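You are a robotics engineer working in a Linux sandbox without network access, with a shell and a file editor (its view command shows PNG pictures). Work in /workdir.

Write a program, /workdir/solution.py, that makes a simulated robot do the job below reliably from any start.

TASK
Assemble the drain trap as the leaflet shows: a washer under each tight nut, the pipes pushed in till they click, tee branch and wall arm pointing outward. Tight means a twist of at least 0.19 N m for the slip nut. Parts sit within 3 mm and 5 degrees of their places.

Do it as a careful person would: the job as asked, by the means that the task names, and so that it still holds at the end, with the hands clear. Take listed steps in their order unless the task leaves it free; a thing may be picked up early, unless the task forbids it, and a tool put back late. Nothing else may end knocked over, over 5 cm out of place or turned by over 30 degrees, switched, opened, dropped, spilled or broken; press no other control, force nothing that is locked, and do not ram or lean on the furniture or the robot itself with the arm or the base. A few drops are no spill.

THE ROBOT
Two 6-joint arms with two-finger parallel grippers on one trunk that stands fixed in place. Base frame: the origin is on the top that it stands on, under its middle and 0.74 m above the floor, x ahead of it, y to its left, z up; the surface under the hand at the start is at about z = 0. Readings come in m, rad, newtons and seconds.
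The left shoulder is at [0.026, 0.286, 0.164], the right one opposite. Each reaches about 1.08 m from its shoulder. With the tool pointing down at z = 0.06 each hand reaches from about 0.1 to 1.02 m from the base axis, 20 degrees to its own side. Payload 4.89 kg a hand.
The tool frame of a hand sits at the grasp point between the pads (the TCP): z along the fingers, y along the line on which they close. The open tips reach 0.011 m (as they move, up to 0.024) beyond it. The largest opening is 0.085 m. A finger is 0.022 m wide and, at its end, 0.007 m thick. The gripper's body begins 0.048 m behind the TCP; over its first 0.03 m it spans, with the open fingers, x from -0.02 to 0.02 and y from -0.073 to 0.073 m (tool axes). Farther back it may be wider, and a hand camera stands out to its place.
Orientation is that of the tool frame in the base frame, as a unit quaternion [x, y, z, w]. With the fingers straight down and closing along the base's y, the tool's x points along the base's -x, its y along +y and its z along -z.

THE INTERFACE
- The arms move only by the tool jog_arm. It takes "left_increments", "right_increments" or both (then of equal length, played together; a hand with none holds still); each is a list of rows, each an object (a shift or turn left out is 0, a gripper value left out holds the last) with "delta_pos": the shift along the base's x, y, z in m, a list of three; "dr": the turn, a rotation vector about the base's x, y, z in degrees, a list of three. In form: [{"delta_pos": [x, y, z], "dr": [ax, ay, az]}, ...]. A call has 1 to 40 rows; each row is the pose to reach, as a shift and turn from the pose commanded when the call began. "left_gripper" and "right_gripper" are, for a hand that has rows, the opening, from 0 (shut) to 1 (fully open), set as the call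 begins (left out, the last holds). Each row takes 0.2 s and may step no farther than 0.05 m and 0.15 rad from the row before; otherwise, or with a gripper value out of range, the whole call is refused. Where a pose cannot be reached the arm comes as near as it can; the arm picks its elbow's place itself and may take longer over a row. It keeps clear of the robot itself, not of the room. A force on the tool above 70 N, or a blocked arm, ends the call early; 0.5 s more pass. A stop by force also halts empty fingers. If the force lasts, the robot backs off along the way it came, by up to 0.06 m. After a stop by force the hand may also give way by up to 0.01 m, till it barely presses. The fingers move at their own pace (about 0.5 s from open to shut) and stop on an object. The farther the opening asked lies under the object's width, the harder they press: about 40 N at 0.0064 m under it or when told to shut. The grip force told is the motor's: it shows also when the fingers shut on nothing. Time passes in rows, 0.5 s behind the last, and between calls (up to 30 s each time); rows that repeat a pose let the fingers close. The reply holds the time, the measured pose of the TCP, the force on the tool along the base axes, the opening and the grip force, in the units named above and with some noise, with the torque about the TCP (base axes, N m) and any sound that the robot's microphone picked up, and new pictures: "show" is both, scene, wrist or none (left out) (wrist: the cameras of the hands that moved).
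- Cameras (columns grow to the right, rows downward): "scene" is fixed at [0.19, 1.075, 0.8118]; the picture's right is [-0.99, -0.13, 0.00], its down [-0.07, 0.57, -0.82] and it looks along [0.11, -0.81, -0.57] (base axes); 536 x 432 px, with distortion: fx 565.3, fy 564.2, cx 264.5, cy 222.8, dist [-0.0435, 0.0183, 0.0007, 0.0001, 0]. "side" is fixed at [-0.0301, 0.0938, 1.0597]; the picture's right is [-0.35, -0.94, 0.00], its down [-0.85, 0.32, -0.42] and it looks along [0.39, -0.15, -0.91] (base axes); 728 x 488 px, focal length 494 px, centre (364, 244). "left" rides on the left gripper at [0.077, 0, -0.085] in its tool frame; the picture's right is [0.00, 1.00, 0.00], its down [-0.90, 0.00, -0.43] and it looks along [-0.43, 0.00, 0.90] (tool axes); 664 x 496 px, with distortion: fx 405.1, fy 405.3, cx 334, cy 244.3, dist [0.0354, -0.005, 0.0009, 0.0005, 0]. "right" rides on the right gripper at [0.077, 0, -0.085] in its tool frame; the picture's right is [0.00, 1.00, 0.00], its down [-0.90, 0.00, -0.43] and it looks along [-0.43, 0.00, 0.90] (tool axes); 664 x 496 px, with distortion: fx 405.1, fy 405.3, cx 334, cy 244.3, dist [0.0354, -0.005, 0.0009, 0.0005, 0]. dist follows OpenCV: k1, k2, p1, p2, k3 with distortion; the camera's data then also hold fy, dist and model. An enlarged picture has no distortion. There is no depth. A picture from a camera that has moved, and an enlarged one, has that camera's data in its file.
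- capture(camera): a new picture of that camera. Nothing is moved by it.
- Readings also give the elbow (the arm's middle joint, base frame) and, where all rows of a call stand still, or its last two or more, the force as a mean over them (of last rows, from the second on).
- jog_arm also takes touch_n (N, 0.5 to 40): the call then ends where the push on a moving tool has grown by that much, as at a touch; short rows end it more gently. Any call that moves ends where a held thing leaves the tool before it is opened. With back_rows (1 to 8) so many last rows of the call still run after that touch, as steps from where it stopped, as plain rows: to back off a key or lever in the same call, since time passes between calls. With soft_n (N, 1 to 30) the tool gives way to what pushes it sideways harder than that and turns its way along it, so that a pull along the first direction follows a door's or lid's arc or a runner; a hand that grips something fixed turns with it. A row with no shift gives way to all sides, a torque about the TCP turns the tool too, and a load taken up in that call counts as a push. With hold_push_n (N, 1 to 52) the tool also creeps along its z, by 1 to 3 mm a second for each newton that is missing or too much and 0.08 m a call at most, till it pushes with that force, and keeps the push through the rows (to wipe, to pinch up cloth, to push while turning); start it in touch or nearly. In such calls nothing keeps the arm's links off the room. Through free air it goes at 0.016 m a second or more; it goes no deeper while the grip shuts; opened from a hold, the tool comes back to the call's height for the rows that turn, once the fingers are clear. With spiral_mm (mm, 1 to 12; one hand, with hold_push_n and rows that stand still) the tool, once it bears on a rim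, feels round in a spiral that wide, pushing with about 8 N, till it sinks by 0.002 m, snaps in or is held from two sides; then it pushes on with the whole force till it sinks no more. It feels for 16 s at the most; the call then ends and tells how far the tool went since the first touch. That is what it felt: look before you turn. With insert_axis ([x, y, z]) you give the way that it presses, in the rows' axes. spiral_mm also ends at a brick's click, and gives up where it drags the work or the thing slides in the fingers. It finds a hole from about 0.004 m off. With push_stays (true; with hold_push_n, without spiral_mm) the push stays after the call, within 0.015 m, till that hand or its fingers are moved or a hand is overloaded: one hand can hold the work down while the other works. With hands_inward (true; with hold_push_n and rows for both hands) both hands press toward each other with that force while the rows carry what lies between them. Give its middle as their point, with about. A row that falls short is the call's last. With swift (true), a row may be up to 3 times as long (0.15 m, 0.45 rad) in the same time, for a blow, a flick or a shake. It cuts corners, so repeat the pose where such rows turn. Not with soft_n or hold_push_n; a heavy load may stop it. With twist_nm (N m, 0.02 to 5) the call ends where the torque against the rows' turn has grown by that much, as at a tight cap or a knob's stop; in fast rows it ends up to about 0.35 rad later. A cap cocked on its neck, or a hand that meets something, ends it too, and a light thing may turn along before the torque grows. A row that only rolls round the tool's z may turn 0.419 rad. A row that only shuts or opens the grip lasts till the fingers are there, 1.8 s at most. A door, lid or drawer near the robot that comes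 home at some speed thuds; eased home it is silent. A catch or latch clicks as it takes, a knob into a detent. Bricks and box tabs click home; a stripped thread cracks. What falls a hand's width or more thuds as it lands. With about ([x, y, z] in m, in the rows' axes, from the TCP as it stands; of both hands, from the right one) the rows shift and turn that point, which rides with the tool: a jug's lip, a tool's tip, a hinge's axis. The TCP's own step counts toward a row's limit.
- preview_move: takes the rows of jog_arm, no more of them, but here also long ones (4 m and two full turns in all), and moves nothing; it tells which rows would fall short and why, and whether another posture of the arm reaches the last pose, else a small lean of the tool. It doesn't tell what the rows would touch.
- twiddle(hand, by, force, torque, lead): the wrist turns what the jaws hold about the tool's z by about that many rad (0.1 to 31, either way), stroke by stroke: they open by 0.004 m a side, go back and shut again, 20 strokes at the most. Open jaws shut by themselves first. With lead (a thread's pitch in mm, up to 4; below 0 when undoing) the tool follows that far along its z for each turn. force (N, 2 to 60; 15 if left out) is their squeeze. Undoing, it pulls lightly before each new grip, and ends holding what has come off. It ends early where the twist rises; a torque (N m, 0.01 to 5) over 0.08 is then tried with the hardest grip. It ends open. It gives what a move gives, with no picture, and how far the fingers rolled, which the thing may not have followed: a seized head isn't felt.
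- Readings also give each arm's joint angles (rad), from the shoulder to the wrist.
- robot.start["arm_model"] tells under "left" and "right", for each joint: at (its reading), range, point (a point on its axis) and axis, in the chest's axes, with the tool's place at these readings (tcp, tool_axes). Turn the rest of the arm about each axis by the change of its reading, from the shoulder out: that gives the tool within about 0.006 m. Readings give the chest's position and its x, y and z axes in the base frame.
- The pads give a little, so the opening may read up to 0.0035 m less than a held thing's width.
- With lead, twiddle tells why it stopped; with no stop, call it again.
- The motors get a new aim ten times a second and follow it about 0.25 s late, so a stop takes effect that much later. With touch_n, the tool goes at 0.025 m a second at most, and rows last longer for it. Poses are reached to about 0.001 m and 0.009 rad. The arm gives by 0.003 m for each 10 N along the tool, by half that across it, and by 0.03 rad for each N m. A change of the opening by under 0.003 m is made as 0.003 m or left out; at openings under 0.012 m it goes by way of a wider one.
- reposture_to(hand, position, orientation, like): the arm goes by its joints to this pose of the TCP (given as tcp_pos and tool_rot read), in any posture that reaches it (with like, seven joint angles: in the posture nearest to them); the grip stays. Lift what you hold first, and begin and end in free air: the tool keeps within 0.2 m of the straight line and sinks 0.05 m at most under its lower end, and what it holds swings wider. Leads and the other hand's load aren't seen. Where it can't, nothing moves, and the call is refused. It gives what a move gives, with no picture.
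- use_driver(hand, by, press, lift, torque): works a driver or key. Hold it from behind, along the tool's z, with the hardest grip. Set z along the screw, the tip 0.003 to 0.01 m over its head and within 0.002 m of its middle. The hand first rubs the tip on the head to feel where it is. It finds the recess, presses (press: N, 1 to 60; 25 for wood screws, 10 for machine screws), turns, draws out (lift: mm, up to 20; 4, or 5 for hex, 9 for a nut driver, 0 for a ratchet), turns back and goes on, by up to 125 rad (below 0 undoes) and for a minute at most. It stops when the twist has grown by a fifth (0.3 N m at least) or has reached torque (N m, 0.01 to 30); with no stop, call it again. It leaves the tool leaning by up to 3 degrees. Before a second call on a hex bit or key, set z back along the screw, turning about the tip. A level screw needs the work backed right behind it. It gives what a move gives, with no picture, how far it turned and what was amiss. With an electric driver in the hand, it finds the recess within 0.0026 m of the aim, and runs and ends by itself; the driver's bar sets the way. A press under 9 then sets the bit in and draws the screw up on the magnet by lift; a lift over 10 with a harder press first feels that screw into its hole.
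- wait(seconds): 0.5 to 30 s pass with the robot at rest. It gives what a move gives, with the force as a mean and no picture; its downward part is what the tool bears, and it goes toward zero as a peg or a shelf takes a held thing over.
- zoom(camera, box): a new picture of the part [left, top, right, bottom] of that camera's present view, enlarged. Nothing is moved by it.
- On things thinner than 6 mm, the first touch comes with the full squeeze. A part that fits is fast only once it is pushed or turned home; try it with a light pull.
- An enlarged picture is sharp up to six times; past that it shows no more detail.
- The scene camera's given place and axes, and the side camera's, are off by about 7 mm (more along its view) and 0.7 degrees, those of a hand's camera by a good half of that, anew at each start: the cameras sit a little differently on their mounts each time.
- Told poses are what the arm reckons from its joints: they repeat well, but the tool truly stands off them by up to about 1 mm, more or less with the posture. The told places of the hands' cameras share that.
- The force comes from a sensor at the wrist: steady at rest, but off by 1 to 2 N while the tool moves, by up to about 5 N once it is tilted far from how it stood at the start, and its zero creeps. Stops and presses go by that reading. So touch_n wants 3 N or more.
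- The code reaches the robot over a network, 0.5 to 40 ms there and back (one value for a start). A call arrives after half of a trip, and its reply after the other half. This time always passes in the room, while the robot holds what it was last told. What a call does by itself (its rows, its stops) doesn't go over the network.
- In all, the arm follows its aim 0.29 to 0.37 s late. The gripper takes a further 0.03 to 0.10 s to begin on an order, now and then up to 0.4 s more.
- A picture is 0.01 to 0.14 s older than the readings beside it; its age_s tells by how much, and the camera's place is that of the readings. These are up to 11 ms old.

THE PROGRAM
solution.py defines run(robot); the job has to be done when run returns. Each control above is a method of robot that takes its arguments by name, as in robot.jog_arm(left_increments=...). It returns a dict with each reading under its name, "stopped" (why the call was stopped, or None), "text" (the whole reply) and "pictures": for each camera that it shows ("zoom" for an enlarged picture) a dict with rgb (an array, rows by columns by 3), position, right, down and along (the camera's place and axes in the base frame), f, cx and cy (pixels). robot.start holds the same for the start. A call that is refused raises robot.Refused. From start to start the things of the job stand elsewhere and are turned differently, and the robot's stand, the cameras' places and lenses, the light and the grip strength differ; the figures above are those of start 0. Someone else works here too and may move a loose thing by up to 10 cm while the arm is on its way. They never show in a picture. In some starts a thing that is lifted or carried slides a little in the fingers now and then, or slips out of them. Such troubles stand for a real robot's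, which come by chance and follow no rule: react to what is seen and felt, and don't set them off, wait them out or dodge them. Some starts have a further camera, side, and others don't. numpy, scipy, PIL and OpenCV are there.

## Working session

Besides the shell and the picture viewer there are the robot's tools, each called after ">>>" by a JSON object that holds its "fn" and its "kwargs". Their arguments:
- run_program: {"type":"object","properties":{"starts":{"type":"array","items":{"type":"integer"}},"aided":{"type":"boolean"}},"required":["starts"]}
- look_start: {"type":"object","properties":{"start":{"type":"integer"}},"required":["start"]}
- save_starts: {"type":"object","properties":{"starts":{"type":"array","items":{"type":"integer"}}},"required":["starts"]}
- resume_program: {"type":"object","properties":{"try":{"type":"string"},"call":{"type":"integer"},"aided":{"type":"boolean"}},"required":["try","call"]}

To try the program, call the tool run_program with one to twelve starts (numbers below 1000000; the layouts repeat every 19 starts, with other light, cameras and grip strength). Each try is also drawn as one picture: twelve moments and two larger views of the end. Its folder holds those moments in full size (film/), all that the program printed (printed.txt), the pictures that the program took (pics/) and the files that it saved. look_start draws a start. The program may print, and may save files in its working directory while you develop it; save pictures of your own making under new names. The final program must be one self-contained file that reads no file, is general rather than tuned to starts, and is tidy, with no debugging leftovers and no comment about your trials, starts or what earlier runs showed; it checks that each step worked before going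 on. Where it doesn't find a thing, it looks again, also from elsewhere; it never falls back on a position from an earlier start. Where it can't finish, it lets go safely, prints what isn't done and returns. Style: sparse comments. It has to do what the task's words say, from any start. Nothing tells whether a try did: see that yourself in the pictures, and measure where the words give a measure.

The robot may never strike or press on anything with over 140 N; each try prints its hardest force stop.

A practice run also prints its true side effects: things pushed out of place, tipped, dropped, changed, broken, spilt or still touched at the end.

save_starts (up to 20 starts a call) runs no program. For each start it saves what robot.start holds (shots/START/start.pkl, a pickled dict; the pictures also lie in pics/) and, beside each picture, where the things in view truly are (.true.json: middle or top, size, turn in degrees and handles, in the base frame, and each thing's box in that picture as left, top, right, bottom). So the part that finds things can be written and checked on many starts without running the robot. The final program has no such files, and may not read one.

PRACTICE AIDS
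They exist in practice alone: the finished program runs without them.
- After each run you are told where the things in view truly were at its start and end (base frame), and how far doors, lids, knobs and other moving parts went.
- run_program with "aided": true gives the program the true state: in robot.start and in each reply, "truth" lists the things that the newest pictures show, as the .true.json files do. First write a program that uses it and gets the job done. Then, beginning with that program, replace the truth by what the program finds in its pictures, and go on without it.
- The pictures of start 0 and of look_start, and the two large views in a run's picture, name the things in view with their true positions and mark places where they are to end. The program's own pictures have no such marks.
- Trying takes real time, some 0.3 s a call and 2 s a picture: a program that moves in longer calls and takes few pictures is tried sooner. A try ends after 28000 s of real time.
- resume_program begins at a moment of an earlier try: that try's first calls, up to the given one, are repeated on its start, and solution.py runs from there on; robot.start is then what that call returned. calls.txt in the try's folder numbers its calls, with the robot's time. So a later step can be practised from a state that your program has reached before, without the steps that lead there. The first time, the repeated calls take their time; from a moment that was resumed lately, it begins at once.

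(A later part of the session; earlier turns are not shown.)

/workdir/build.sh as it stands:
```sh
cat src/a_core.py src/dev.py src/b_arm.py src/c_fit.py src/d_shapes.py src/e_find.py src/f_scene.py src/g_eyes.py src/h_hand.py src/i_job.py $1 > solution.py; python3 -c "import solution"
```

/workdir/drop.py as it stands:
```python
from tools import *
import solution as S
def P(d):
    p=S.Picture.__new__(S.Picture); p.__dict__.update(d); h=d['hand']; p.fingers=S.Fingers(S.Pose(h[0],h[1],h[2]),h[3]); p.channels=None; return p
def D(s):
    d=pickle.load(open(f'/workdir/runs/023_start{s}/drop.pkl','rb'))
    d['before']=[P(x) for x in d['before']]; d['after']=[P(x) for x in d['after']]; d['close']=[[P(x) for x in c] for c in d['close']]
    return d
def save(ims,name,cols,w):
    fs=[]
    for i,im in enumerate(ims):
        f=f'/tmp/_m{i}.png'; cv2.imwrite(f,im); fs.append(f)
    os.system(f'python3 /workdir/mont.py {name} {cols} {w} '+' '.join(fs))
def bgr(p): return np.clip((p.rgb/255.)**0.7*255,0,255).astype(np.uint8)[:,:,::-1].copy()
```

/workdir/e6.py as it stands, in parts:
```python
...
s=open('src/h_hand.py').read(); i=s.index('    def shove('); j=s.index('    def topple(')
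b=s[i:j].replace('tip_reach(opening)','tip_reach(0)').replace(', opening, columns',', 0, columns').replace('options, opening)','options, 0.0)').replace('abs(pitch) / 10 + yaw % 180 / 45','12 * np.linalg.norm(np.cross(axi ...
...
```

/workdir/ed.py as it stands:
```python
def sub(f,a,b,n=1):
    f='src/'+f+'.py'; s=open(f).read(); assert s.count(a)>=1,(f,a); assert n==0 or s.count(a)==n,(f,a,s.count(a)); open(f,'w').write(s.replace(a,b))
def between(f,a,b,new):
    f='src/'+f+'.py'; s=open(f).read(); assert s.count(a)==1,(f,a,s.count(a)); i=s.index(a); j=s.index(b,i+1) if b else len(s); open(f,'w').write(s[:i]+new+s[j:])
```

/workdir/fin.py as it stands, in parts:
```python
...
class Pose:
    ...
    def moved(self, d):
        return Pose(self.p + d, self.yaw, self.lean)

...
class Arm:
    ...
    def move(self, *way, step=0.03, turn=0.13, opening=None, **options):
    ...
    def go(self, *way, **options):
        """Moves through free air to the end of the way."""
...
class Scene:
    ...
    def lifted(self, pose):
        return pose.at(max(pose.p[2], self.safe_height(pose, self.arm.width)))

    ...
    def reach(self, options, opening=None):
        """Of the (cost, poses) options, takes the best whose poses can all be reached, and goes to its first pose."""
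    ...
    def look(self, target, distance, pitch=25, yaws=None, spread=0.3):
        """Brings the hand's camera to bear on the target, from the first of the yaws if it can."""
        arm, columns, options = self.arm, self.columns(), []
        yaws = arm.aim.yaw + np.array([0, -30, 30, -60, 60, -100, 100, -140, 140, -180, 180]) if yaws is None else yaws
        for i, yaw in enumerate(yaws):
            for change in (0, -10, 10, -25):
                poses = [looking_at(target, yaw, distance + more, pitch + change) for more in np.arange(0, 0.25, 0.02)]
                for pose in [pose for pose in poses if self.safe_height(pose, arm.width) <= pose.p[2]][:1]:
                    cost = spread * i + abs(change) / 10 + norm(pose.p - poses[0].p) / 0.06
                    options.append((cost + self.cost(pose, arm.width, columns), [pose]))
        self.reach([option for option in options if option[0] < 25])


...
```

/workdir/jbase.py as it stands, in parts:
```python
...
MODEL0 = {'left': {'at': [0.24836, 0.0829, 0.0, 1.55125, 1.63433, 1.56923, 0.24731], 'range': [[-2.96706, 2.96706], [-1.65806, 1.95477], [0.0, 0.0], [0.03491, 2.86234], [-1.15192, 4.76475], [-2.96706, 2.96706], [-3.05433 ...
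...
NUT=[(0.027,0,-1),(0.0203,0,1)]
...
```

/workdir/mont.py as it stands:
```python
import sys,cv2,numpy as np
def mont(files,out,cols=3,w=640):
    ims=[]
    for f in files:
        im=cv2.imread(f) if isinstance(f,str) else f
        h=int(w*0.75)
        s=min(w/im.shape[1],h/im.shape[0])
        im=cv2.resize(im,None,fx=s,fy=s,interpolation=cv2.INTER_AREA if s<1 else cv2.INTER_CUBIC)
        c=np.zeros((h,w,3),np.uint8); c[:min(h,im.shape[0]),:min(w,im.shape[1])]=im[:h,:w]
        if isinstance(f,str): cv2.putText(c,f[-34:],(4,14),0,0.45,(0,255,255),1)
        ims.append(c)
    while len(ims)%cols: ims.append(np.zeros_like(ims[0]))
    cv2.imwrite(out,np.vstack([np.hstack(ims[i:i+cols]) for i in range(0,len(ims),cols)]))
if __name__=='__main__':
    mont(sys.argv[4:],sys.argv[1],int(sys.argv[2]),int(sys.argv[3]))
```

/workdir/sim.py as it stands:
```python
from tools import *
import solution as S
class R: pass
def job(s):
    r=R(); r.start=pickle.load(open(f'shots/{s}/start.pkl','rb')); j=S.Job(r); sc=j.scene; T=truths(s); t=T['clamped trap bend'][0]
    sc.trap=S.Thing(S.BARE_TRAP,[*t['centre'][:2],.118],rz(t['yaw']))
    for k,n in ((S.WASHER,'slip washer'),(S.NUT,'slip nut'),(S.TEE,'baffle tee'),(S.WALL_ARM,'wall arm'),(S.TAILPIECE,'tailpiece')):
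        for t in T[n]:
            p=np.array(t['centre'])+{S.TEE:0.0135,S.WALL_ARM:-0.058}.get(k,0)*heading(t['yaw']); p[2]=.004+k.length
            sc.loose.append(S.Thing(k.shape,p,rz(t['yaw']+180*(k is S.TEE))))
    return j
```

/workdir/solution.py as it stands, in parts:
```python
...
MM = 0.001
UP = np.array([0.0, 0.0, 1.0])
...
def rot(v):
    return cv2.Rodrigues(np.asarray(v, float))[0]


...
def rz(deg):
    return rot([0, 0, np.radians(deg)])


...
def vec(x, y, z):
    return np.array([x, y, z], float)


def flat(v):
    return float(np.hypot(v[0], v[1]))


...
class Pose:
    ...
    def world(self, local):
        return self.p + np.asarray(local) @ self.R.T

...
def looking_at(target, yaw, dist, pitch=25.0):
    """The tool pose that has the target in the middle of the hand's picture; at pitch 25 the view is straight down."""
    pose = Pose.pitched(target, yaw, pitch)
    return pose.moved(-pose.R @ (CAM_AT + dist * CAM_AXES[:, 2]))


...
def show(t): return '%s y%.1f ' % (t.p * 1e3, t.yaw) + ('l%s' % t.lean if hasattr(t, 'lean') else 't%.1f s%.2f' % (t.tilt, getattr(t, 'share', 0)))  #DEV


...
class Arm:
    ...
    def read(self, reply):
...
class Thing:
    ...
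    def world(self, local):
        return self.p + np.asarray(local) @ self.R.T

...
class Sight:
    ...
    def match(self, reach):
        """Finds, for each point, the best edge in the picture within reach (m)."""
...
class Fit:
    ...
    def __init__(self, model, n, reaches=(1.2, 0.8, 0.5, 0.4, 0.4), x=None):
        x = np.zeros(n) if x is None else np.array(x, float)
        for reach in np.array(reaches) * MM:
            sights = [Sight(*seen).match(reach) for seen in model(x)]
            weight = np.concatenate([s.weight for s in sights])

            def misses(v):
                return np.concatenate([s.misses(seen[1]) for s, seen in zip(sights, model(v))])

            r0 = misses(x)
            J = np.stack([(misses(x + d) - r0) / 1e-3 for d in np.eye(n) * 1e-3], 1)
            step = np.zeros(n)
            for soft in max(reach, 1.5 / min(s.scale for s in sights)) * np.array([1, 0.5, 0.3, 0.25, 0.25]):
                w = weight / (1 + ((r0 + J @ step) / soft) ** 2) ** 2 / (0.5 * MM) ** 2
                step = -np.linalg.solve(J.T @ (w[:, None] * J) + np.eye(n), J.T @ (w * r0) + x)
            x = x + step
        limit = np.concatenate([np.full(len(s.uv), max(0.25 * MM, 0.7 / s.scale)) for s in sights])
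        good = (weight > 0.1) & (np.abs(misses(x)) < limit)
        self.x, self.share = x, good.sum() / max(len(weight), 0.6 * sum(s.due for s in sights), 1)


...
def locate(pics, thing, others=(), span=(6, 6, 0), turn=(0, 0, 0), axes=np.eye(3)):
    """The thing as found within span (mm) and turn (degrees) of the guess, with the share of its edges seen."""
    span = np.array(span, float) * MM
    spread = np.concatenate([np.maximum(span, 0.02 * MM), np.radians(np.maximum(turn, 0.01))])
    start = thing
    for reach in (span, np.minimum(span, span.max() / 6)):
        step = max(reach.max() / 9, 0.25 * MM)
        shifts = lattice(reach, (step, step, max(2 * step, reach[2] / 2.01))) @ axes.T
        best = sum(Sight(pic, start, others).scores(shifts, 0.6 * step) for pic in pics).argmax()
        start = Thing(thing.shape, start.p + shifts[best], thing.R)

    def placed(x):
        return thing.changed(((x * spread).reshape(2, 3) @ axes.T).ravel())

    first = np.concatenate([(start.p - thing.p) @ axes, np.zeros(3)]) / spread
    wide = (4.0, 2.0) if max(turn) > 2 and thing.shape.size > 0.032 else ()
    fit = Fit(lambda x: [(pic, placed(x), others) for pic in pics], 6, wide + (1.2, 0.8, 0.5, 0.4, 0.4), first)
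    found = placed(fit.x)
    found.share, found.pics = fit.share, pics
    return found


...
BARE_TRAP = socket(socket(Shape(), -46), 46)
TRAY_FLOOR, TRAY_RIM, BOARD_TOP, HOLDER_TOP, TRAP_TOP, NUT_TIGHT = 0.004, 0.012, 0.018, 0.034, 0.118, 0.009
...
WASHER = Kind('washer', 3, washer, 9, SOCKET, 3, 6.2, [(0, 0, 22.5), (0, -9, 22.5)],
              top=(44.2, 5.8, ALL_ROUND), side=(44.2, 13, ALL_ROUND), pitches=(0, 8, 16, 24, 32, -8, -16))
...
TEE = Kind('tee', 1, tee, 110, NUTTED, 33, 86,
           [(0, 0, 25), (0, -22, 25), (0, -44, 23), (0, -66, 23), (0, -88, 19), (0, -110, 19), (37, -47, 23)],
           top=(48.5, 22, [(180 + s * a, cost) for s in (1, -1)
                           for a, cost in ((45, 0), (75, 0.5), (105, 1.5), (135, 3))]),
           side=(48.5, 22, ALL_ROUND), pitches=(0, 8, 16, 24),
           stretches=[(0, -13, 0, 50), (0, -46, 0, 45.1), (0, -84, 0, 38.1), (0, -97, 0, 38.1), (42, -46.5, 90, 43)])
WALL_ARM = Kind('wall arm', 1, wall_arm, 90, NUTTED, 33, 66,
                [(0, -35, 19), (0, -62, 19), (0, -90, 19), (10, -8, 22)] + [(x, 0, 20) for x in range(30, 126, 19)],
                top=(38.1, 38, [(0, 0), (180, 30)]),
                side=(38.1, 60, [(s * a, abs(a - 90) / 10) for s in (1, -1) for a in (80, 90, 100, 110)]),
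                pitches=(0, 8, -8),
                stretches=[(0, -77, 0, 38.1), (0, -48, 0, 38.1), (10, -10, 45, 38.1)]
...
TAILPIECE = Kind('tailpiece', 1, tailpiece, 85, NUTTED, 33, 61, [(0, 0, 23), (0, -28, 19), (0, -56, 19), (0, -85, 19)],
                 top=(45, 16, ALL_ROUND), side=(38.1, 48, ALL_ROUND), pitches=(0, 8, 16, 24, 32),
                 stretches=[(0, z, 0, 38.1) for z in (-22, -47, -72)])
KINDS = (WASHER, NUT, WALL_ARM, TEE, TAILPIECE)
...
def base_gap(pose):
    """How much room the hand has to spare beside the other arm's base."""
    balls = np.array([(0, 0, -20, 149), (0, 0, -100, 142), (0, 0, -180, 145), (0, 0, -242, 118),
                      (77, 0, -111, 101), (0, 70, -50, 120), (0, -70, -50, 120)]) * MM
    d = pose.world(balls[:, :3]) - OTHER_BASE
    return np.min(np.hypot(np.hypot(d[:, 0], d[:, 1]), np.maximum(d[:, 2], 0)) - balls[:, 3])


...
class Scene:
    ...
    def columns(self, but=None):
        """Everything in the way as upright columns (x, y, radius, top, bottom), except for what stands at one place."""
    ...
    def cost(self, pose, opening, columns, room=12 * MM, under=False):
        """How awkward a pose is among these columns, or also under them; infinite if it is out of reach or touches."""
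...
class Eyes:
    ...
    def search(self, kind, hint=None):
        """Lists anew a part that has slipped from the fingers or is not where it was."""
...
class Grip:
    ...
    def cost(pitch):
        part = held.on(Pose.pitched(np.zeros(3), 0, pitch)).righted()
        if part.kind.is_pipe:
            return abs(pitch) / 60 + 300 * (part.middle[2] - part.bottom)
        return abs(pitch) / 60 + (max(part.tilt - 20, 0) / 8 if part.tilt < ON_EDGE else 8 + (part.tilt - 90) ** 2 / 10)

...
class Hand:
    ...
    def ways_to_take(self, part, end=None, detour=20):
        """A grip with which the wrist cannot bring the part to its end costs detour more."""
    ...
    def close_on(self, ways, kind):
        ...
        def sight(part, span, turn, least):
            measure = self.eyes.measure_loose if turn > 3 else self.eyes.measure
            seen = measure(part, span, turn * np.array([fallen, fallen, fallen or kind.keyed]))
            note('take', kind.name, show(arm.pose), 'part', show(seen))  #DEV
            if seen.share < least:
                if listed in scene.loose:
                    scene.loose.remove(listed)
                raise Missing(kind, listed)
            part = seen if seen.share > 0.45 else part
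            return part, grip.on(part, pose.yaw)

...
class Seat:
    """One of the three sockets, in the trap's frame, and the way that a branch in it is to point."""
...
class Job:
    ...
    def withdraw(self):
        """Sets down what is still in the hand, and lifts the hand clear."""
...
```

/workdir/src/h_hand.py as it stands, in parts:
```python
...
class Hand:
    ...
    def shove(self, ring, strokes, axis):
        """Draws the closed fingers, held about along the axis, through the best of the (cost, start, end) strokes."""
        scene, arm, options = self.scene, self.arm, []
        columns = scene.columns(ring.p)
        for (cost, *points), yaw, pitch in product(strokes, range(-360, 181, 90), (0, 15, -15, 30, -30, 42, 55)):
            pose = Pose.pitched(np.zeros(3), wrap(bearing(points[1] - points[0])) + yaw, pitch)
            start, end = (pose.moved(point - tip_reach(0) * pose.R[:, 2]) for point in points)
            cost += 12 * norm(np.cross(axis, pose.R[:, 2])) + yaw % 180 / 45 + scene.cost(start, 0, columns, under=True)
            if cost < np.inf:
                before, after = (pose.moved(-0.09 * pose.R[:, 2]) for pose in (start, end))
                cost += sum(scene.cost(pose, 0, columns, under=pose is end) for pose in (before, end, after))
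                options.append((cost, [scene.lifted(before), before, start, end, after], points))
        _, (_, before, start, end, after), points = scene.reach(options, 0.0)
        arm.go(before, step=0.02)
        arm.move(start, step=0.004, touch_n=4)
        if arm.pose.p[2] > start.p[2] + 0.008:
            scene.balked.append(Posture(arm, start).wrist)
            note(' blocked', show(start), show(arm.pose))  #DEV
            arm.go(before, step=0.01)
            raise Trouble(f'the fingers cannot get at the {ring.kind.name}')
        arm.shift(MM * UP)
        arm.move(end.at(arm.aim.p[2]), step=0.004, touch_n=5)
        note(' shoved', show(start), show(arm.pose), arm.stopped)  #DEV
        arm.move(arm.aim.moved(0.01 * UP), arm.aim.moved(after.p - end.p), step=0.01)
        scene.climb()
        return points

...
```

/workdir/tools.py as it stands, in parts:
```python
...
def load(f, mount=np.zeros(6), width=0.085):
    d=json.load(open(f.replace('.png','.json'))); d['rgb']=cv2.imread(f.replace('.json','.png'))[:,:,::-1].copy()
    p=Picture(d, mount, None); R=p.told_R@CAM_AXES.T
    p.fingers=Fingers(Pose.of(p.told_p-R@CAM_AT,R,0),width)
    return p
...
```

```bash
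cd /workdir && wc -l x[1-4].py jbase.py base.py sim.py drop.py fall*.py; cat x4.py | head -50; cat jbase.py; grep -E "^(calibrated|trap|   [a-z])" runs/038_start9/log.txt | cut -c1-150; python3 mont.py m1.png 3 520 $(ls runs/038_start2/pics/*.png | awk -F/ '{n=substr($4,1,3)+0; if ($4 ~ /^[0-9][0-9][0-9]_/ && n>=715 && n<=735) print}' | head -12)
```

```text
   16 x1.py
   43 x2.py
   25 x3.py
   17 x4.py
   50 jbase.py
   46 base.py
   11 sim.py
   14 drop.py
   64 fall1.py
   22 fall2.py
   45 fall3.py
   14 fall4.py
  367 total
import numpy as np, cv2
from scipy.spatial.transform import Rotation as Rot
def run(robot):
    r=robot.wait(seconds=0.5)
    R=Rot.from_quat(r['left_tool_rot']).as_matrix()
    body=R@np.array([-np.sin(1.13),0,np.cos(1.13)]); body[2]=0
    def go(d,n=4,**k):
        r=robot.jog_arm(left_increments=[{'delta_pos':list(map(float,np.array(d)*min(1,(i+1)/n)))} for i in range(n+2)],**k)
        print(np.round(r['left_tcp_pos'],4),r['left_grip_width'],r['left_gripper_force'],r['left_wrist_force'],r['left_torque'],r['stopped']); return r
    robot.capture(camera='left')
    go(body*ALONG+np.array([0,0,-DEEP]))
    go([0,0,0],left_gripper=0.038/0.085); robot.capture(camera='left')
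    for dz in (0.01,0.025,0.06):
        go([0,0,dz],5); robot.capture(camera='left')
    robot.wait(seconds=5); robot.capture(camera='left')
    print('.'*1500)
ALONG,DEEP=0,0
import pickle
np.set_printoptions(suppress=True, linewidth=200, precision=2)
def patch(robot):
    st = robot.start
    if 'arm_model' not in st: st['arm_model'] = MODEL0
    st.setdefault('pictures', {})
    for n in ('left','right'):
        if n not in st['pictures']: st['pictures'][n] = robot.capture(camera=n)['pictures'][n]
MODEL0 = {'left': {'at': [0.24836, 0.0829, 0.0, 1.55125, 1.63433, 1.56923, 0.24731], 'range': [[-2.96706, 2.96706], [-1.65806, 1.95477], [0.0, 0.0], [0.03491, 2.86234], [-1.15192, 4.76475], [-2.96706, 2.96706], [-3.05433, 3.05433]], 'point': [[0.06, 0.42, 0.0], [0.0261, 0.2862, 0.0], [0.0261, 0.2862, 0.0], [0.0924, 0.4046, 0.4236], [0.4716, 0.3084, 0.3988], [0.4404, 0.1853, 0.3988], [0.5373, 0.1606, 0.2988]], 'axis': [[0.0, 0.0, -1.0], [0.2458, 0.9693, 0.0], [0.0, 0.0, 0.0], [0.2458, 0.9693, 0.0], [-0.2458, -0.9693, 0.0], [0.9693, -0.2458, 0.0002], [0.0002, 0.0015, 1.0]], 'slides': [False, False, False, False, False, False, False], 'tcp': [0.5373, 0.1604, 0.1567], 'tool_axes': [[-1.0, 0.001, 0.0001], [0.001, 1.0, -0.0015], [-0.0002, -0.0015, -1.0]]}, 'right': {'at': [-0.19181, 0.0548, 0.0, 1.52105, 1.57673, 1.57237, -0.19251], 'range': [[-2.96706, 2.96706], [-1.65806, 1.95477], [0.0, 0.0], [0.03491, 2.86234], [-1.15192, 4.76475], [-2.96706, 2.96706], [-3.05433, 3.05433]], 'point': [[0.06, -0.42, 0.0], [0.0863, -0.2845, 0.0], [0.0863, -0.2845, 0.0], [0.0842, -0.4176, 0.4244], [0.469, -0.4923, 0.4224], [0.4932, -0.3676, 0.4224], [0.5914, -0.3869, 0.3225]], 'axis': [[0.0, 0.0, 1.0], [0.1907, 0.9817, 0.0], [0.0, 0.0, 0.0], [0.1907, 0.9817, 0.0], [-0.1907, -0.9817, 0.0], [-0.9817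, 0.1907, -0.0009], [0.0006, -0.0017, -1.0]], 'slides': [False, False, False, False, False, False, False], 'tcp': [0.5915, -0.3871, 0.1805], 'tool_axes': [[-1.0, -0.0007, -0.0006], [-0.0007, 1.0, -0.0017], [0.0006, -0.0017, -1.0]]}}
class J:
    def __init__(s, robot):
        patch(robot)
        s.robot = robot; s.L = Arm(s,'left'); s.R = Arm(s,'right')
def truth(robot, name):
    return [t for t in robot.start['truth'] if t['name']==name]
def prepare(j):
    for a in (j.L, j.R):
        up = a.pose.at(max(0.33,a.pose.p[2]))
        way = [up, Pose([0.38, a.side*0.3, 0.34])]
        if a.pose.p[1]*a.side>0.5: way.insert(1,Pose([0.42,a.side*0.55,0.34]))
        a.move(*way)
    a=j.R
    a.move(Pose([0.36,-0.12,0.36]), Pose([0.27,-0.08,0.55]), Pose([0.25,-0.05,0.78],0,[30,-30]))
def settle(a, pose, **kw):
    a.move(pose, rest=2, **kw)
    for i in range(3):
        if np.linalg.norm(a.pose.p-pose.p)<0.00025 and a.pose.turn_to(pose)<0.004: break
        a.jog([pose]*2)
def ringfit(a, c, edges, rad, free=(3,3,1), tilt=0.001, pic=None, reaches=(2,1.2,0.7,0.4,0.4)):
    pic = pic or a.zoom(c, rad)
    f = Fit(lambda x: [(pic, circle(x[:3], [x[3],x[4],1], *e)) for e in edges], [*c,0,0], [*(np.array(free)*MM),tilt,tilt], np.array(reaches)*MM)
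    print('  fit', f.x[:3]*1e3, np.degrees(f.x[3:]), 'share %.2f rms %.3f'%(f.share,f.rms*1e3), np.array(f.parts[:-1]))
    return f.x[:3]
WASH=[(0.022,0,-1,'red'),(0.0197,0,1,'R')]
SOCK=[(0.02475,0,-1),(0.0228,0,1),(0.0194,-0.003,1)]
NUT=[(0.027,0,-1),(0.0203,0,1)]
CAL=np.array( [0.003873, -0.000372, 0.003992, -0.00058, -0.005867, -0.008987, 0.221581, -0.012258, 0.11874, -30.959274, 0.046055, 0.024754, 0.022852, 0.019463, -0.00293] )

def tru(a, *names):
    r = a.robot.capture(camera=a.name)
    print('   TRUTH', [(t['name'],t['centre'],t['yaw']) for t in r.get('truth',[]) if any(n in t['name'] for n in names) and t['centre'][2]>0.1])

def tr(a, *names):
    return [(t['name'][-4:],t['centre'],t['yaw']) for t in a.reply.get('truth',[]) if any(n in t['name'] for n in names) and (t['centre'][2]>0.1 or 'trap' in t['name'])]
def roll(a, deg, n=3, **kw):
    ax = a.pose.R[:,2]
    return a.read(a.robot.jog_arm(**{a.name+'_increments':[{'dr':[float(v) for v in ax*deg]}]*n}, **kw))

def raw(a, d, n=2, **kw):
    return a.read(a.robot.jog_arm(**{a.name+'_increments':[{'delta_pos':[v*MM for v in d]}]*n}, **kw))
calibrated [-1.7  0.4  2.7] [-0.36, 0.21, 0.01] [273.6   7.4 119.2] y166.6 t0.0 s0.00 share 0.76
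trap [273.6   7.4 119.2] y166.6 t0.0 s0.00
   wall arm [ 335.4 -246.9   96.2] y-81.7 t0.0 s0.97 0.96
   washer [227.6 195.6  14.7] y-0.0 t0.0 s0.97 0.88
   washer [227.5 267.6  14.4] y-0.0 t0.0 s0.94 0.86
   washer [227.6 339.6  14.5] y0.0 t0.0 s0.93 0.80
   tailpiece [320.6 197.5  90.3] y-0.0 t0.0 s0.98 0.73
   tee [320.6 287.5 115.3] y90.0 t0.0 s0.88 0.80
   slip nut [ 240.6 -251.6   23.6] y-0.0 t0.0 s0.93 0.62
   slip nut [ 263.5 -408.8   24. ] y0.0 t0.0 s0.95 0.47
   slip nut [ 252.1 -330.2   23.9] y-0.0 t0.0 s0.86 0.44
```

```bash
cd /workdir && cat > picof.py <<'EOF'
import sys, glob, os, re
def pics(run):
    calls = [l.split() for l in open(f'runs/{run}/calls.txt')]
    calls = [(int(c[0]), float(c[1]), c[3]) for c in calls if len(c) > 3 and c[3] in ('zoom', 'capture')]
    files = sorted((f for f in glob.glob(f'runs/{run}/pics/*.png') if not os.path.basename(f).startswith('000_')), key=lambda f: int(os.path.basename(f).split('_')[0]))
    assert len(calls) == len(files), (len(calls), len(files))
    return {c[0]: f for c, f in zip(calls, files)}
if __name__ == '__main__':
    p = pics(sys.argv[1]); print(' '.join(p[int(c)] for c in sys.argv[2:]))
EOF
python3 mont.py m1.png 3 520 $(python3 picof.py 038_start2 682 685 688 696) $(python3 picof.py 038_start9 453 454)
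```

```text
(no output)
```

View /workdir/m1.png

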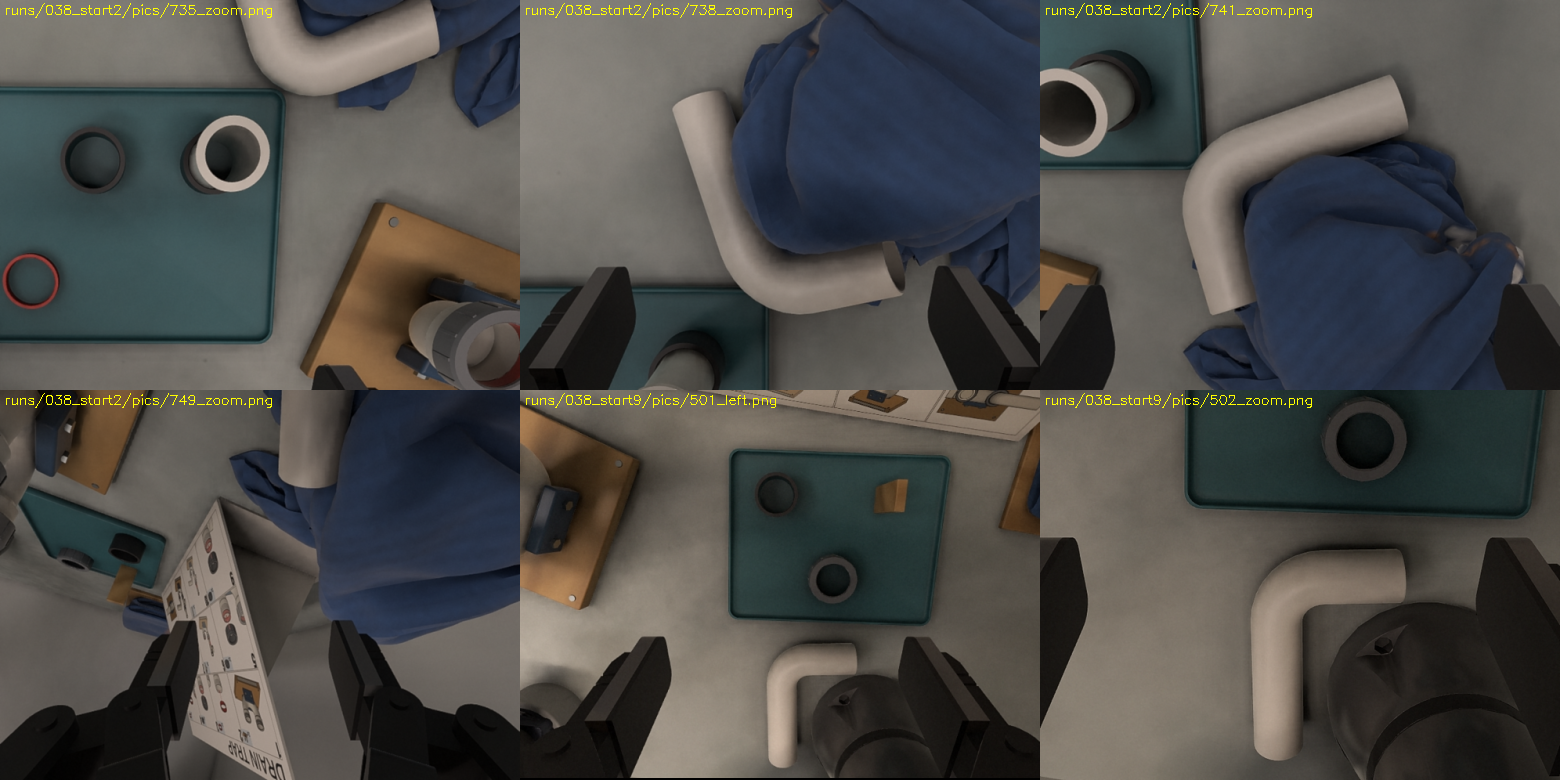

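```bash
cd /workdir && cat > gen.py <<'EOF'
"""gen.py RUN NSTEPS_DONE 'extra code' -> x7.py : state rebuilt from the log"""
import sys, re, ast
run, done, extra = sys.argv[1], int(sys.argv[2]), sys.argv[3]
log = open(f'runs/{run}/log.txt').read().splitlines()
num = lambda s: [float(v) for v in re.findall(r'-?\d+\.?\d*', s)]
cal = num(next(l for l in log if l.startswith('calibrated')))
trap = num(next(l for l in log if l.startswith('trap ')))
homes = [(m.group(1), num(m.group(2))[:4]) for l in log if (m := re.match(r'   ([a-z ]+) (\[.*)', l))]
model = re.search(r'^MODEL0 = .*', open('jbase.py').read(), re.M).group(0)
open('x7.py', 'w').write(f'''

{model}
def setup(robot):
    st = robot.start
    st.setdefault('arm_model', MODEL0); st.setdefault('pictures', {{}})
    for n in ('left', 'right'):
        if n not in st['pictures']: st['pictures'][n] = robot.capture(camera=n)['pictures'][n]
    job = Job(robot); scene = job.scene
    job.arm.mount[:] = np.append(np.array({cal[:3]}) * MM, np.radians({cal[3:6]}))
    scene.trap = Thing(BARE_TRAP, np.array({trap[:3]}) * MM, rz({trap[3]}))
    K = {{k.name: k for k in KINDS}}
    scene.homes = [Thing(K[n].shape, np.array(v[:3]) * MM, rz(v[3])) for n, v in {homes}]
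    return job
def run(robot):
    job = setup(robot); scene = job.scene
    a, b, top = Seat(-46, 0, 180), Seat(46, 0, 0), Seat(-46, 86, 0)
    plan = [(WASHER, a), (NUT, a), (WASHER, b), (NUT, b), (TEE, a), (WALL_ARM, b), (WASHER, top), (NUT, top), (TAILPIECE, top)]
    for kind, seat in plan[:{done}]:
        part = Thing(kind.seated, seat.p + (NUT_TIGHT if kind is NUT else kind.rest) * UP, rz(seat.outward)); part.fast = True
        scene.fitted.append(part)
    def at(*xy): return [h for h in scene.homes if any(flat(h.p[:2] - np.array(p) * MM) < 0.03 for p in xy)]
    try:
        {extra}
    except Exception:
        import traceback; print(traceback.format_exc())
    job.withdraw()
''')
EOF
cat > u3.py <<'EOF'
from ed import *
sub('c_fit', '''        self.x, self.share = x, good.sum() / max(len(weight), 0.6 * sum(s.due for s in sights), 1)
''', '''        due = max(len(weight), 0.6 * sum(s.due for s in sights), 1)
        self.x, self.share, self.in_view = x, good.sum() / due, len(weight) / due
''')
sub('c_fit', "found.share, found.pics = fit.share, pics", "found.share, found.in_view, found.pics = fit.share, fit.in_view, pics")
sub('h_hand', "            if seen.share < least:\n", "            if seen.share < least * seen.in_view:\n")
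EOF
python3 u3.py; python3 gen.py 038_start9 5 "pass"; bash build.sh x7.py; cat > o1.py <<'EOF'
import pickle, numpy as np
from solution import *
import solution
class R:
    Refused = KeyError
    start = pickle.load(open('shots/9/start.pkl', 'rb'))
job = setup(R()); scene = job.scene
a, b, top = Seat(-46, 0, 180), Seat(46, 0, 0), Seat(-46, 86, 0)
for kind, seat in [(WASHER, a), (NUT, a), (WASHER, b), (NUT, b), (TEE, a)]:
    scene.fitted.append(Thing(kind.seated, seat.p + (NUT_TIGHT if kind is NUT else kind.rest) * UP, rz(seat.outward)))
part = Thing(WALL_ARM.fallen, vec(141.7, -287.7, 19.5) * MM, rz(-168.6) @ rot([np.pi / 2, 0, 0]))
if part.world([0, 0, -0.09])[1] > -0.3: part = Thing(WALL_ARM.fallen, part.p, rz(-168.6) @ rot([-np.pi / 2, 0, 0]))
print(part.middle * 1e3, part.world([0, 0, -0.09]) * 1e3)
cols = scene.columns()
for pitch in (35, 25, 15, 5, -5, -15):
    for d in (0.27, 0.35, 0.43):
        print(pitch, d, np.array([min(scene.cost(looking_at(part.middle, yaw, d, pitch), 0.085, cols), 999) for yaw in range(-240, 121, 30)]).round())
part.pics = None; job.hand.snags = lambda *a: 0
ways = sorted(job.hand.ways_to_take(part), key=lambda w: w[0])
for w in ways[:10]: print('%.1f' % w[0], show(w[1][1]), '%.1f' % (base_gap(w[1][1]) * 1e3))
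EOF
python3 o1.py
```

```text
[  91.8 -333.9   19.5] [ 159.5 -375.9   19.5]
35 0.27 [  2. 999. 999. 999. 999. 999. 999. 999.  21.   0.   0.   1. 999.]
35 0.35 [  3. 999. 999. 999. 999. 999. 999. 999.   0.   0.   0.   1. 999.]
35 0.43 [999. 999. 999. 999. 999. 999. 999. 999.   3.   0.   0.   1. 999.]
25 0.27 [ 55. 999. 999. 999. 999. 999. 999. 248. 104.  38.  18.  23. 999.]
25 0.35 [  1. 999. 999. 999. 999. 999. 999. 999.   0.   0.   0.   1. 999.]
25 0.43 [  1. 999. 999. 999. 999. 999. 999. 999.   1.   0.   0.   1. 999.]
15 0.27 [195. 227. 268. 305. 326. 321. 293. 253. 214. 185. 172. 176. 999.]
15 0.35 [  1.   0.   0.   0.   0.   1.   1.   0.   0.   0.   0.   2. 999.]
15 0.43 [  1.   0.   0.   1.   4. 999. 999.   2.   0.   0.   0.   2. 999.]
5 0.27 [378. 260. 164. 107.  83.  88. 123. 194. 300. 415. 487. 472. 999.]
5 0.35 [  6.   0.   0.   0.   0.   0.   0.   0.   0.  13.  37.  32. 999.]
5 0.43 [  6.   2.   0.   0.   0.   0.   0.   0.   0.   2.   5. 999. 999.]
-5 0.27 [529. 223.  61.   7.   0.   1.  18. 102. 315. 657. 950. 876. 999.]
-5 0.35 [999.   1.   0.   0.   0.   0.   0. 999. 999. 999. 999. 999. 999.]
-5 0.43 [999. 999.   0.   0.   0.   0.   0. 999. 999. 999. 999. 999. 999.]
-15 0.27 [999. 139.   4.   0.   0.   0.   0. 999. 999. 999. 999. 999. 999.]
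-15 0.35 [999. 999.   0.   0.   0.   0.   0. 999. 999. 999. 999. 999. 999.]
-15 0.43 [999. 999.   1.   0.   0.   0. 999. 999. 999. 999. 999. 999. 999.]
44.6 [ 149.5 -326.4   30.7] y-78.6 l[-34.3  -6.9] -12.6
58.8 [ 152.1 -328.5   31.6] y-76.4 l[-26.5   4.2] -16.0
62.3 [ 147.6 -326.8   30.5] y-81.8 l[-32.7 -15.5] -16.3
64.4 [ 149.7 -327.2   30.2] y-78.6 l[-35.3  -7.1] -12.9
73.1 [ 102.2 -295.7   30.2] y11.4 l[-7.1 35.3] -15.2
73.3 [ 102.2 -295.7   30.2] y-168.6 l[-7.1 35.3] -15.2
73.9 [ 155.  -331.1   31.6] y-75.9 l[-18.9  16.1] -18.1
80.6 [ 150.  -328.9   31.8] y-78.6 l[-24.5  -4.9] -20.5
99.7 [ 147.9 -329.3   31.6] y-80.8 l[-22.8 -14.1] -23.4
115.5 [ 152.8 -331.6   32.2] y-77.3 l[-16.7   6.6] -25.6
```

```bash
cd /workdir && cat > u4.py <<'EOF'
from ed import *
sub('f_scene', '''        self.reach([option for option in options if option[0] < 25])
''', '''        options = [option for option in options if option[0] < 25]
        if options or distance > 0.35:
            self.reach(options)
        else:
            self.look(target, distance + 0.08, pitch, yaws, spread)
''')
EOF
python3 u4.py; python3 gen.py 038_start2 5 "scene.loose = at((230,332),(247,-404),(346,208)); job.eyes.search(WALL_ARM, Thing(WALL_ARM.fallen, vec(0.41,0.166,0.026), rz(28) @ rot([2.0,0,0]))); job.attempt(job.fit_pipe, WALL_ARM, b)"; bash build.sh x7.py
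```

```text
(no output)
```

>>> {"fn": "resume_program", "kwargs": {"try": "038_start2", "call": 682}}

```text
start 2: the program ran to its end; ended at 1356 s after 66 calls; force stops 0; side effects: none; picture: runs/039_start2/film.png
truly, at the start (base frame, m): clamped trap bend middle [0.252, -0.009, 0.059], turned 80.0 degrees; slip washer middle [0.231, 0.332, 0.009], turned -80.0 degrees; slip washer middle [0.243, 0.261, 0.009], turned -80.0 degrees; slip washer middle [0.255, 0.19, 0.009], turned -80.0 degrees; slip nut middle [0.242, -0.247, 0.014], turned -88.0 degrees; slip nut middle [0.244, -0.325, 0.014], turned -88.0 degrees; baffle tee middle [0.329, 0.31, 0.059], turned -80.0 degrees; wall arm middle [0.338, -0.31, 0.059], turned -88.0 degrees; slip nut middle [0.247, -0.404, 0.014], turned -88.0 degrees; tailpiece middle [0.346, 0.207, 0.047], turned -80.0 degrees; drain trap leaflet middle [0.512, -0.265, 0.133], turned -90.0 degrees; blue work t-shirt middle [0.527, 0.098, 0.04], its own corners (two of the hem, then the upper outer ends) [[0.41, 0.108, 0.002], [0.538, 0.117, 0.002], [0.426, -0.006, 0.002], [0.454, 0.169, 0.001]], the middle of its top edge [0.661, 0.074, 0.005], 13% lying open; slip nut tray middle [0.288, -0.324, 0.038], turned -88.0 degrees; slip washer tray middle [0.29, 0.269, 0.015], turned -80.0 degrees; grinding chamber leaflet middle [0.629, -0.115, 0.813], turned -90.0 degrees
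truly, at the end (base frame, m): clamped trap bend middle [0.25, -0.008, 0.059], turned 80.0 degrees; slip washer middle [0.23, 0.332, 0.009], turned -80.0 degrees; slip washer middle [0.258, 0.037, 0.12], turned 90.0 degrees; slip washer middle [0.241, -0.054, 0.12], turned -115.0 degrees; slip nut middle [0.241, -0.054, 0.117], turned -46.0 degrees; slip nut middle [0.258, 0.037, 0.117], turned -104.0 degrees; baffle tee middle [0.239, -0.067, 0.149], turned 79.0 degrees; wall arm middle [0.268, 0.094, 0.149], turned 79.0 degrees; slip nut middle [0.247, -0.404, 0.014], turned -88.0 degrees; tailpiece middle [0.346, 0.208, 0.047], turned -81.0 degrees; slip washer tray middle [0.29, 0.269, 0.015], turned -80.0 degrees; blue work t-shirt middle [0.526, 0.098, 0.038], its own corners (two of the hem, then the upper outer ends) [[0.409, 0.108, 0.002], [0.538, 0.117, 0.002], [0.426, -0.012, 0.002], [0.454, 0.169, 0.001]], the middle of its top edge [0.661, 0.075, 0.006], 13% lying open; grinding chamber leaflet middle [0.629, -0.115, 0.813], turned -90.0 degrees
```

```bash
cd /workdir && awk '$2>955 && $2<986' runs/036_start9/calls.txt | tr '\n' ';'; python3 gen.py 036_start9 7 "scene.loose = at((321,198)); job.eyes.search(NUT, Thing(NUT.fallen, vec(0.334,-0.044,0.041))); job.attempt(job.fit_nut, top)"; bash build.sh x7.py
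```

```text
547 957.2 s jog_arm;548 957.2 s capture;549 957.9 s zoom;550 959.2 s zoom;551 960.6 s zoom;552 961.7 s zoom;553 963.3 s preview_move;554 967.5 s jog_arm;555 967.5 s zoom;556 967.7 s preview_move;557 973.1 s jog_arm;558 973.1 s zoom;559 979.8 s capture;560 979.8 s capture;561 980.5 s preview_move;562 985.1 s jog_arm;
```

>>> {"fn": "resume_program", "kwargs": {"try": "036_start9", "call": 555}}

```text
start 9: the program ran to its end; ended at 1364 s after 170 calls; force stops 0; side effects: none; picture: runs/040_start9/film.png
truly, at the start (base frame, m): clamped trap bend middle [0.273, 0.008, 0.059], turned 167.0 degrees; slip washer middle [0.228, 0.34, 0.009], turned -90.0 degrees; slip washer middle [0.228, 0.268, 0.009], turned -90.0 degrees; slip washer middle [0.228, 0.196, 0.009], turned -90.0 degrees; slip nut middle [0.241, -0.251, 0.014], turned -82.0 degrees; slip nut middle [0.252, -0.329, 0.014], turned -82.0 degrees; baffle tee middle [0.321, 0.301, 0.059], turned -90.0 degrees; wall arm middle [0.343, -0.304, 0.059], turned -82.0 degrees; slip nut middle [0.263, -0.408, 0.014], turned -82.0 degrees; tailpiece middle [0.321, 0.198, 0.047], turned -90.0 degrees; drain trap leaflet middle [0.53, -0.289, 0.133], turned -88.0 degrees; blue work t-shirt middle [0.527, 0.098, 0.04], its own corners (two of the hem, then the upper outer ends) [[0.41, 0.108, 0.002], [0.538, 0.117, 0.002], [0.426, -0.006, 0.002], [0.454, 0.169, 0.001]], the middle of its top edge [0.661, 0.074, 0.005], 13% lying open; slip washer tray middle [0.276, 0.268, 0.015], turned -90.0 degrees; folded work t-shirt middle [0.529, -0.671, 0.037], turned -89.0 degrees; folded work t-shirt middle [0.546, -0.666, 0.017], turned -91.0 degrees; shirt board middle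 [0.535, -0.667, 0.004], turned -90.0 degrees
truly, at the end (base frame, m): clamped trap bend middle [0.273, 0.009, 0.059], turned 165.0 degrees; slip washer middle [0.318, -0.002, 0.206], turned -16.0 degrees; slip washer middle [0.228, 0.019, 0.12], turned -111.0 degrees; slip washer middle [0.317, -0.003, 0.12], turned -91.0 degrees; slip nut middle [0.317, -0.003, 0.117], turned -52.0 degrees; slip nut middle [0.228, 0.02, 0.117], turned -139.0 degrees; baffle tee middle [0.33, -0.006, 0.149], turned 166.0 degrees; wall arm middle [0.172, 0.034, 0.149], turned 166.0 degrees; slip nut middle [0.317, -0.003, 0.203], turned 12.0 degrees; tailpiece middle [0.321, 0.198, 0.047], turned -90.0 degrees; slip washer tray middle [0.276, 0.268, 0.015], turned -90.0 degrees; blue work t-shirt middle [0.527, 0.098, 0.04], its own corners (two of the hem, then the upper outer ends) [[0.41, 0.108, 0.002], [0.538, 0.117, 0.002], [0.426, -0.006, 0.002], [0.454, 0.169, 0.001]], the middle of its top edge [0.661, 0.074, 0.005], 13% lying open; grinding chamber leaflet middle [0.629, -0.115, 0.813], turned -90.0 degrees
```

```bash
cd /workdir && grep -vE "glance|twist|gap" runs/040_start9/log.txt | cut -c1-170 | head -40
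```

```text
  examined slip nut [333.8 -44.   41.1] y0.0 t1.1 s0.74
 blocked [332.9 -50.2  50.6] y80.0 l[14.8 -2.6] [332.  -55.8  71.1] y79.9 l[14.8 -2.6]
TROUBLE t1006 the fingers cannot get at the slip nut
 blocked [328.  -54.5  48.2] y60.0 l[ 26. -15.] [323.2 -63.5  66.6] y60.1 l[ 26.2 -14.8]
TROUBLE t1023 the fingers cannot get at the slip nut
 blocked [331.9 -56.   48.2] y80.0 l[29.5 -5.2] [330.1 -66.4  66.2] y80.2 l[29.5 -5. ]
TROUBLE t1040 the fingers cannot get at the slip nut
 blocked [335.1 -50.2  50.6] y100.0 l[14.8  2.6] [336.6 -56.8  75.7] y100.2 l[15.1  2.6]
TROUBLE t1057 the fingers cannot get at the slip nut
 blocked [325.9 -58.1  45.2] y-120.0 l[ 36.4 -21. ] [317.7 -74.2  65.4] y-120.0 l[ 36.2 -21.3]
TROUBLE t1081 the fingers cannot get at the slip nut
 blocked [331.2 -60.   45.2] y-100.0 l[41.4 -7.3] [328.8 -78.4  65.4] y-100.0 l[41.5 -7.4]
TROUBLE t1098 the fingers cannot get at the slip nut
 blocked [336.1 -56.   48.2] y100.0 l[29.5  5.2] [337.7 -65.6  65.4] y100.0 l[29.3  5. ]
TROUBLE t1121 the fingers cannot get at the slip nut
 blocked [336.9 -60.   45.2] y-80.0 l[41.4  7.3] [340.2 -77.7  65.5] y-79.9 l[41.2  7.4]
TROUBLE t1142 the fingers cannot get at the slip nut
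 blocked [328.5 -59.3  45.2] y-110.0 l[ 39.5 -14.4] [322.7 -75.8  65.3] y-110.1 l[ 39.6 -14.2]
TROUBLE t1160 the fingers cannot get at the slip nut
 shoved [326.2 -53.3  48.2] y50.0 l[ 23.  -19.3] [376. -95.  49.] y50.1 l[ 23.1 -19.3] None
TROUBLE t1190 the slip nut is not to be found
  examined slip nut [358.5 -69.3  33.4] y-4.2 t38.6 s0.66
take slip nut [361.3 -70.2 222.6] y128.2 l[ 0.9 18.4] part [357.9 -69.3  33.1] y-4.1 t38.6 s0.80
 short 50.16126207849196 [-0.5 -1.6  3. ] [0.2, -0.21, -0.04]
take slip nut [360.4 -70.3 227.5] y128.7 l[ 0.6 18.3] part [357.8 -69.1  33.2] y-4.1 t38.6 s0.80
TROUBLE t1234 the fingers cannot get round the slip nut
take slip nut [358.5 -76.2 224.4] y-144.0 l[49.1  0.6] part [358.1 -69.6  33.7] y-4.2 t38.4 s0.39
take slip nut [359.  -76.3  40.1] y-143.9 l[48.9  0.5] part [357.9 -70.   33.9] y-4.0 t38.9 s0.80
 closed [357.5 -77.4  39.6] y-144.0 l[49.7  0.9] 56.4 [ 1.9 -4.9  3.1] 33.1
 seat [350.7 -59.  259.2] y-60.3 l[34.7 20.3] [318.1  -2.7 205. ] y-0.0 t0.0 s0.74 change [-0.2  0.6  0.4]
 held [346.6 -53.1 252.7] y59.9 t1.4 s0.73 change [ 0.6 -0.6  0.2]
 held [317.7  -2.8 245.5] y59.9 t0.6 s0.75 change [ 0.1 -0.2 -0.1]
 placed [317.5  -2.9 219.5] y60.0 t0.6 s0.87 off [-0.5 -0.2 -0.5]
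 onto [318.1  -2.7 258.5] y-69.8 l[-0.2 -0. ] [317.6  -3.1 219.9] y60.0 t0.6 s0.86
 twiddle [317.8  -2.1 221.9] y-168.5 l[0.6 0.2] 7.994 4
 twiddle [317.8  -2.2 220.3] y-74.3 l[0.9 0.8] 4.171 4
 placed [317.7  -3.8 213.7] y60.0 t0.1 s0.89 off [ 0.1 -0.8  0.1]
```

```bash
cd /workdir && cat > u5.py <<'EOF'
from ed import *
between('h_hand', "                before, after = (pose.moved(-0.09", "        if arm.pose.p[2] > start.p[2] + 0.008", '''                over = start.moved(0.022 * UP)
                before, after = (pose.moved(-0.08 * pose.R[:, 2]) for pose in (over, end))
                cost += sum(scene.cost(pose, 0, columns, under=True) for pose in (over, end))
                cost += sum(scene.cost(pose, 0, columns) for pose in (before, after))
                options.append((cost, [scene.lifted(before), before, over, start, end, after], points))
        _, (_, before, over, start, end, after), points = scene.reach(options, 0.0)
        arm.go(before, step=0.02)
        arm.move(over, start, step=0.004, touch_n=4)
''')
sub('h_hand', "            arm.go(before, step=0.01)\n", "            arm.go(arm.aim.at(max(arm.aim.p[2], over.p[2])), before, step=0.01)\n")
EOF
python3 u5.py; sed -n '/def shove/,/return points/p' src/h_hand.py; bash build.sh x7.py
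```

```text
    def shove(self, ring, strokes, axis):
        """Draws the closed fingers, held about along the axis, through the best of the (cost, start, end) strokes."""
        scene, arm, options = self.scene, self.arm, []
        columns = scene.columns(ring.p)
        for (cost, *points), yaw, pitch in product(strokes, range(-360, 181, 90), (0, 15, -15, 30, -30, 42, 55)):
            pose = Pose.pitched(np.zeros(3), wrap(bearing(points[1] - points[0])) + yaw, pitch)
            start, end = (pose.moved(point - tip_reach(0) * pose.R[:, 2]) for point in points)
            cost += 12 * norm(np.cross(axis, pose.R[:, 2])) + yaw % 180 / 45 + scene.cost(start, 0, columns, under=True)
            if cost < np.inf:
                over = start.moved(0.022 * UP)
                before, after = (pose.moved(-0.08 * pose.R[:, 2]) for pose in (over, end))
                cost += sum(scene.cost(pose, 0, columns, under=True) for pose in (over, end))
                cost += sum(scene.cost(pose, 0, columns) for pose in (before, after))
                options.append((cost, [scene.lifted(before), before, over, start, end, after], points))
        _, (_, before, over, start, end, after), points = scene.reach(options, 0.0)
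        arm.go(before, step=0.02)
        arm.move(over, start, step=0.004, touch_n=4)
        if arm.pose.p[2] > start.p[2] + 0.008:
            scene.balked.append(Posture(arm, start).wrist)
            note(' blocked', show(start), show(arm.pose))  #DEV
            arm.go(arm.aim.at(max(arm.aim.p[2], over.p[2])), before, step=0.01)
            raise Trouble(f'the fingers cannot get at the {ring.kind.name}')
        arm.shift(MM * UP)
        arm.move(end.at(arm.aim.p[2]), step=0.004, touch_n=5)
        note(' shoved', show(start), show(arm.pose), arm.stopped)  #DEV
        arm.move(arm.aim.moved(0.01 * UP), arm.aim.moved(after.p - end.p), step=0.01)
        scene.climb()
        return points
```

>>> {"fn": "resume_program", "kwargs": {"try": "036_start9", "call": 555}}

```text
start 9: the program ran to its end; ended at 1345 s after 169 calls; force stops 0; side effects: none; picture: runs/041_start9/film.png
truly, at the start (base frame, m): clamped trap bend middle [0.273, 0.008, 0.059], turned 167.0 degrees; slip washer middle [0.228, 0.34, 0.009], turned -90.0 degrees; slip washer middle [0.228, 0.268, 0.009], turned -90.0 degrees; slip washer middle [0.228, 0.196, 0.009], turned -90.0 degrees; slip nut middle [0.241, -0.251, 0.014], turned -82.0 degrees; slip nut middle [0.252, -0.329, 0.014], turned -82.0 degrees; baffle tee middle [0.321, 0.301, 0.059], turned -90.0 degrees; wall arm middle [0.343, -0.304, 0.059], turned -82.0 degrees; slip nut middle [0.263, -0.408, 0.014], turned -82.0 degrees; tailpiece middle [0.321, 0.198, 0.047], turned -90.0 degrees; drain trap leaflet middle [0.53, -0.289, 0.133], turned -88.0 degrees; blue work t-shirt middle [0.527, 0.098, 0.04], its own corners (two of the hem, then the upper outer ends) [[0.41, 0.108, 0.002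], [0.538, 0.117, 0.002], [0.426, -0.006, 0.002], [0.454, 0.169, 0.001]], the middle of its top edge [0.661, 0.074, 0.005], 13% lying open; slip washer tray middle [0.276, 0.268, 0.015], turned -90.0 degrees; folded work t-shirt middle [0.529, -0.671, 0.037], turned -89.0 degrees; folded work t-shirt middle [0.546, -0.666, 0.017], turned -91.0 degrees; shirt board middle [0.535, -0.667, 0.004], turned -90.0 degrees
truly, at the end (base frame, m): clamped trap bend middle [0.273, 0.009, 0.059], turned 166.0 degrees; slip washer middle [0.317, -0.002, 0.206], turned -16.0 degrees; slip nut middle [0.317, -0.003, 0.117], turned -52.0 degrees; slip nut middle [0.228, 0.02, 0.117], turned -138.0 degrees; baffle tee middle [0.33, -0.006, 0.149], turned 166.0 degrees; wall arm middle [0.172, 0.034, 0.149], turned 166.0 degrees; slip nut middle [0.317, -0.003, 0.203], turned 116.0 degrees; tailpiece middle [0.321, 0.198, 0.047], turned -90.0 degrees; slip washer tray middle [0.276, 0.268, 0.015], turned -90.0 degrees; blue work t-shirt middle [0.527, 0.098, 0.04], its own corners (two of the hem, then the upper outer ends) [[0.41, 0.108, 0.002], [0.538, 0.117, 0.002], [0.426, -0.006, 0.002], [0.454, 0.169, 0.001]], the middle of its top edge [0.661, 0.074, 0.005], 13% lying open; grinding chamber leaflet middle [0.629, -0.115, 0.813], turned -90.0 degrees
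```

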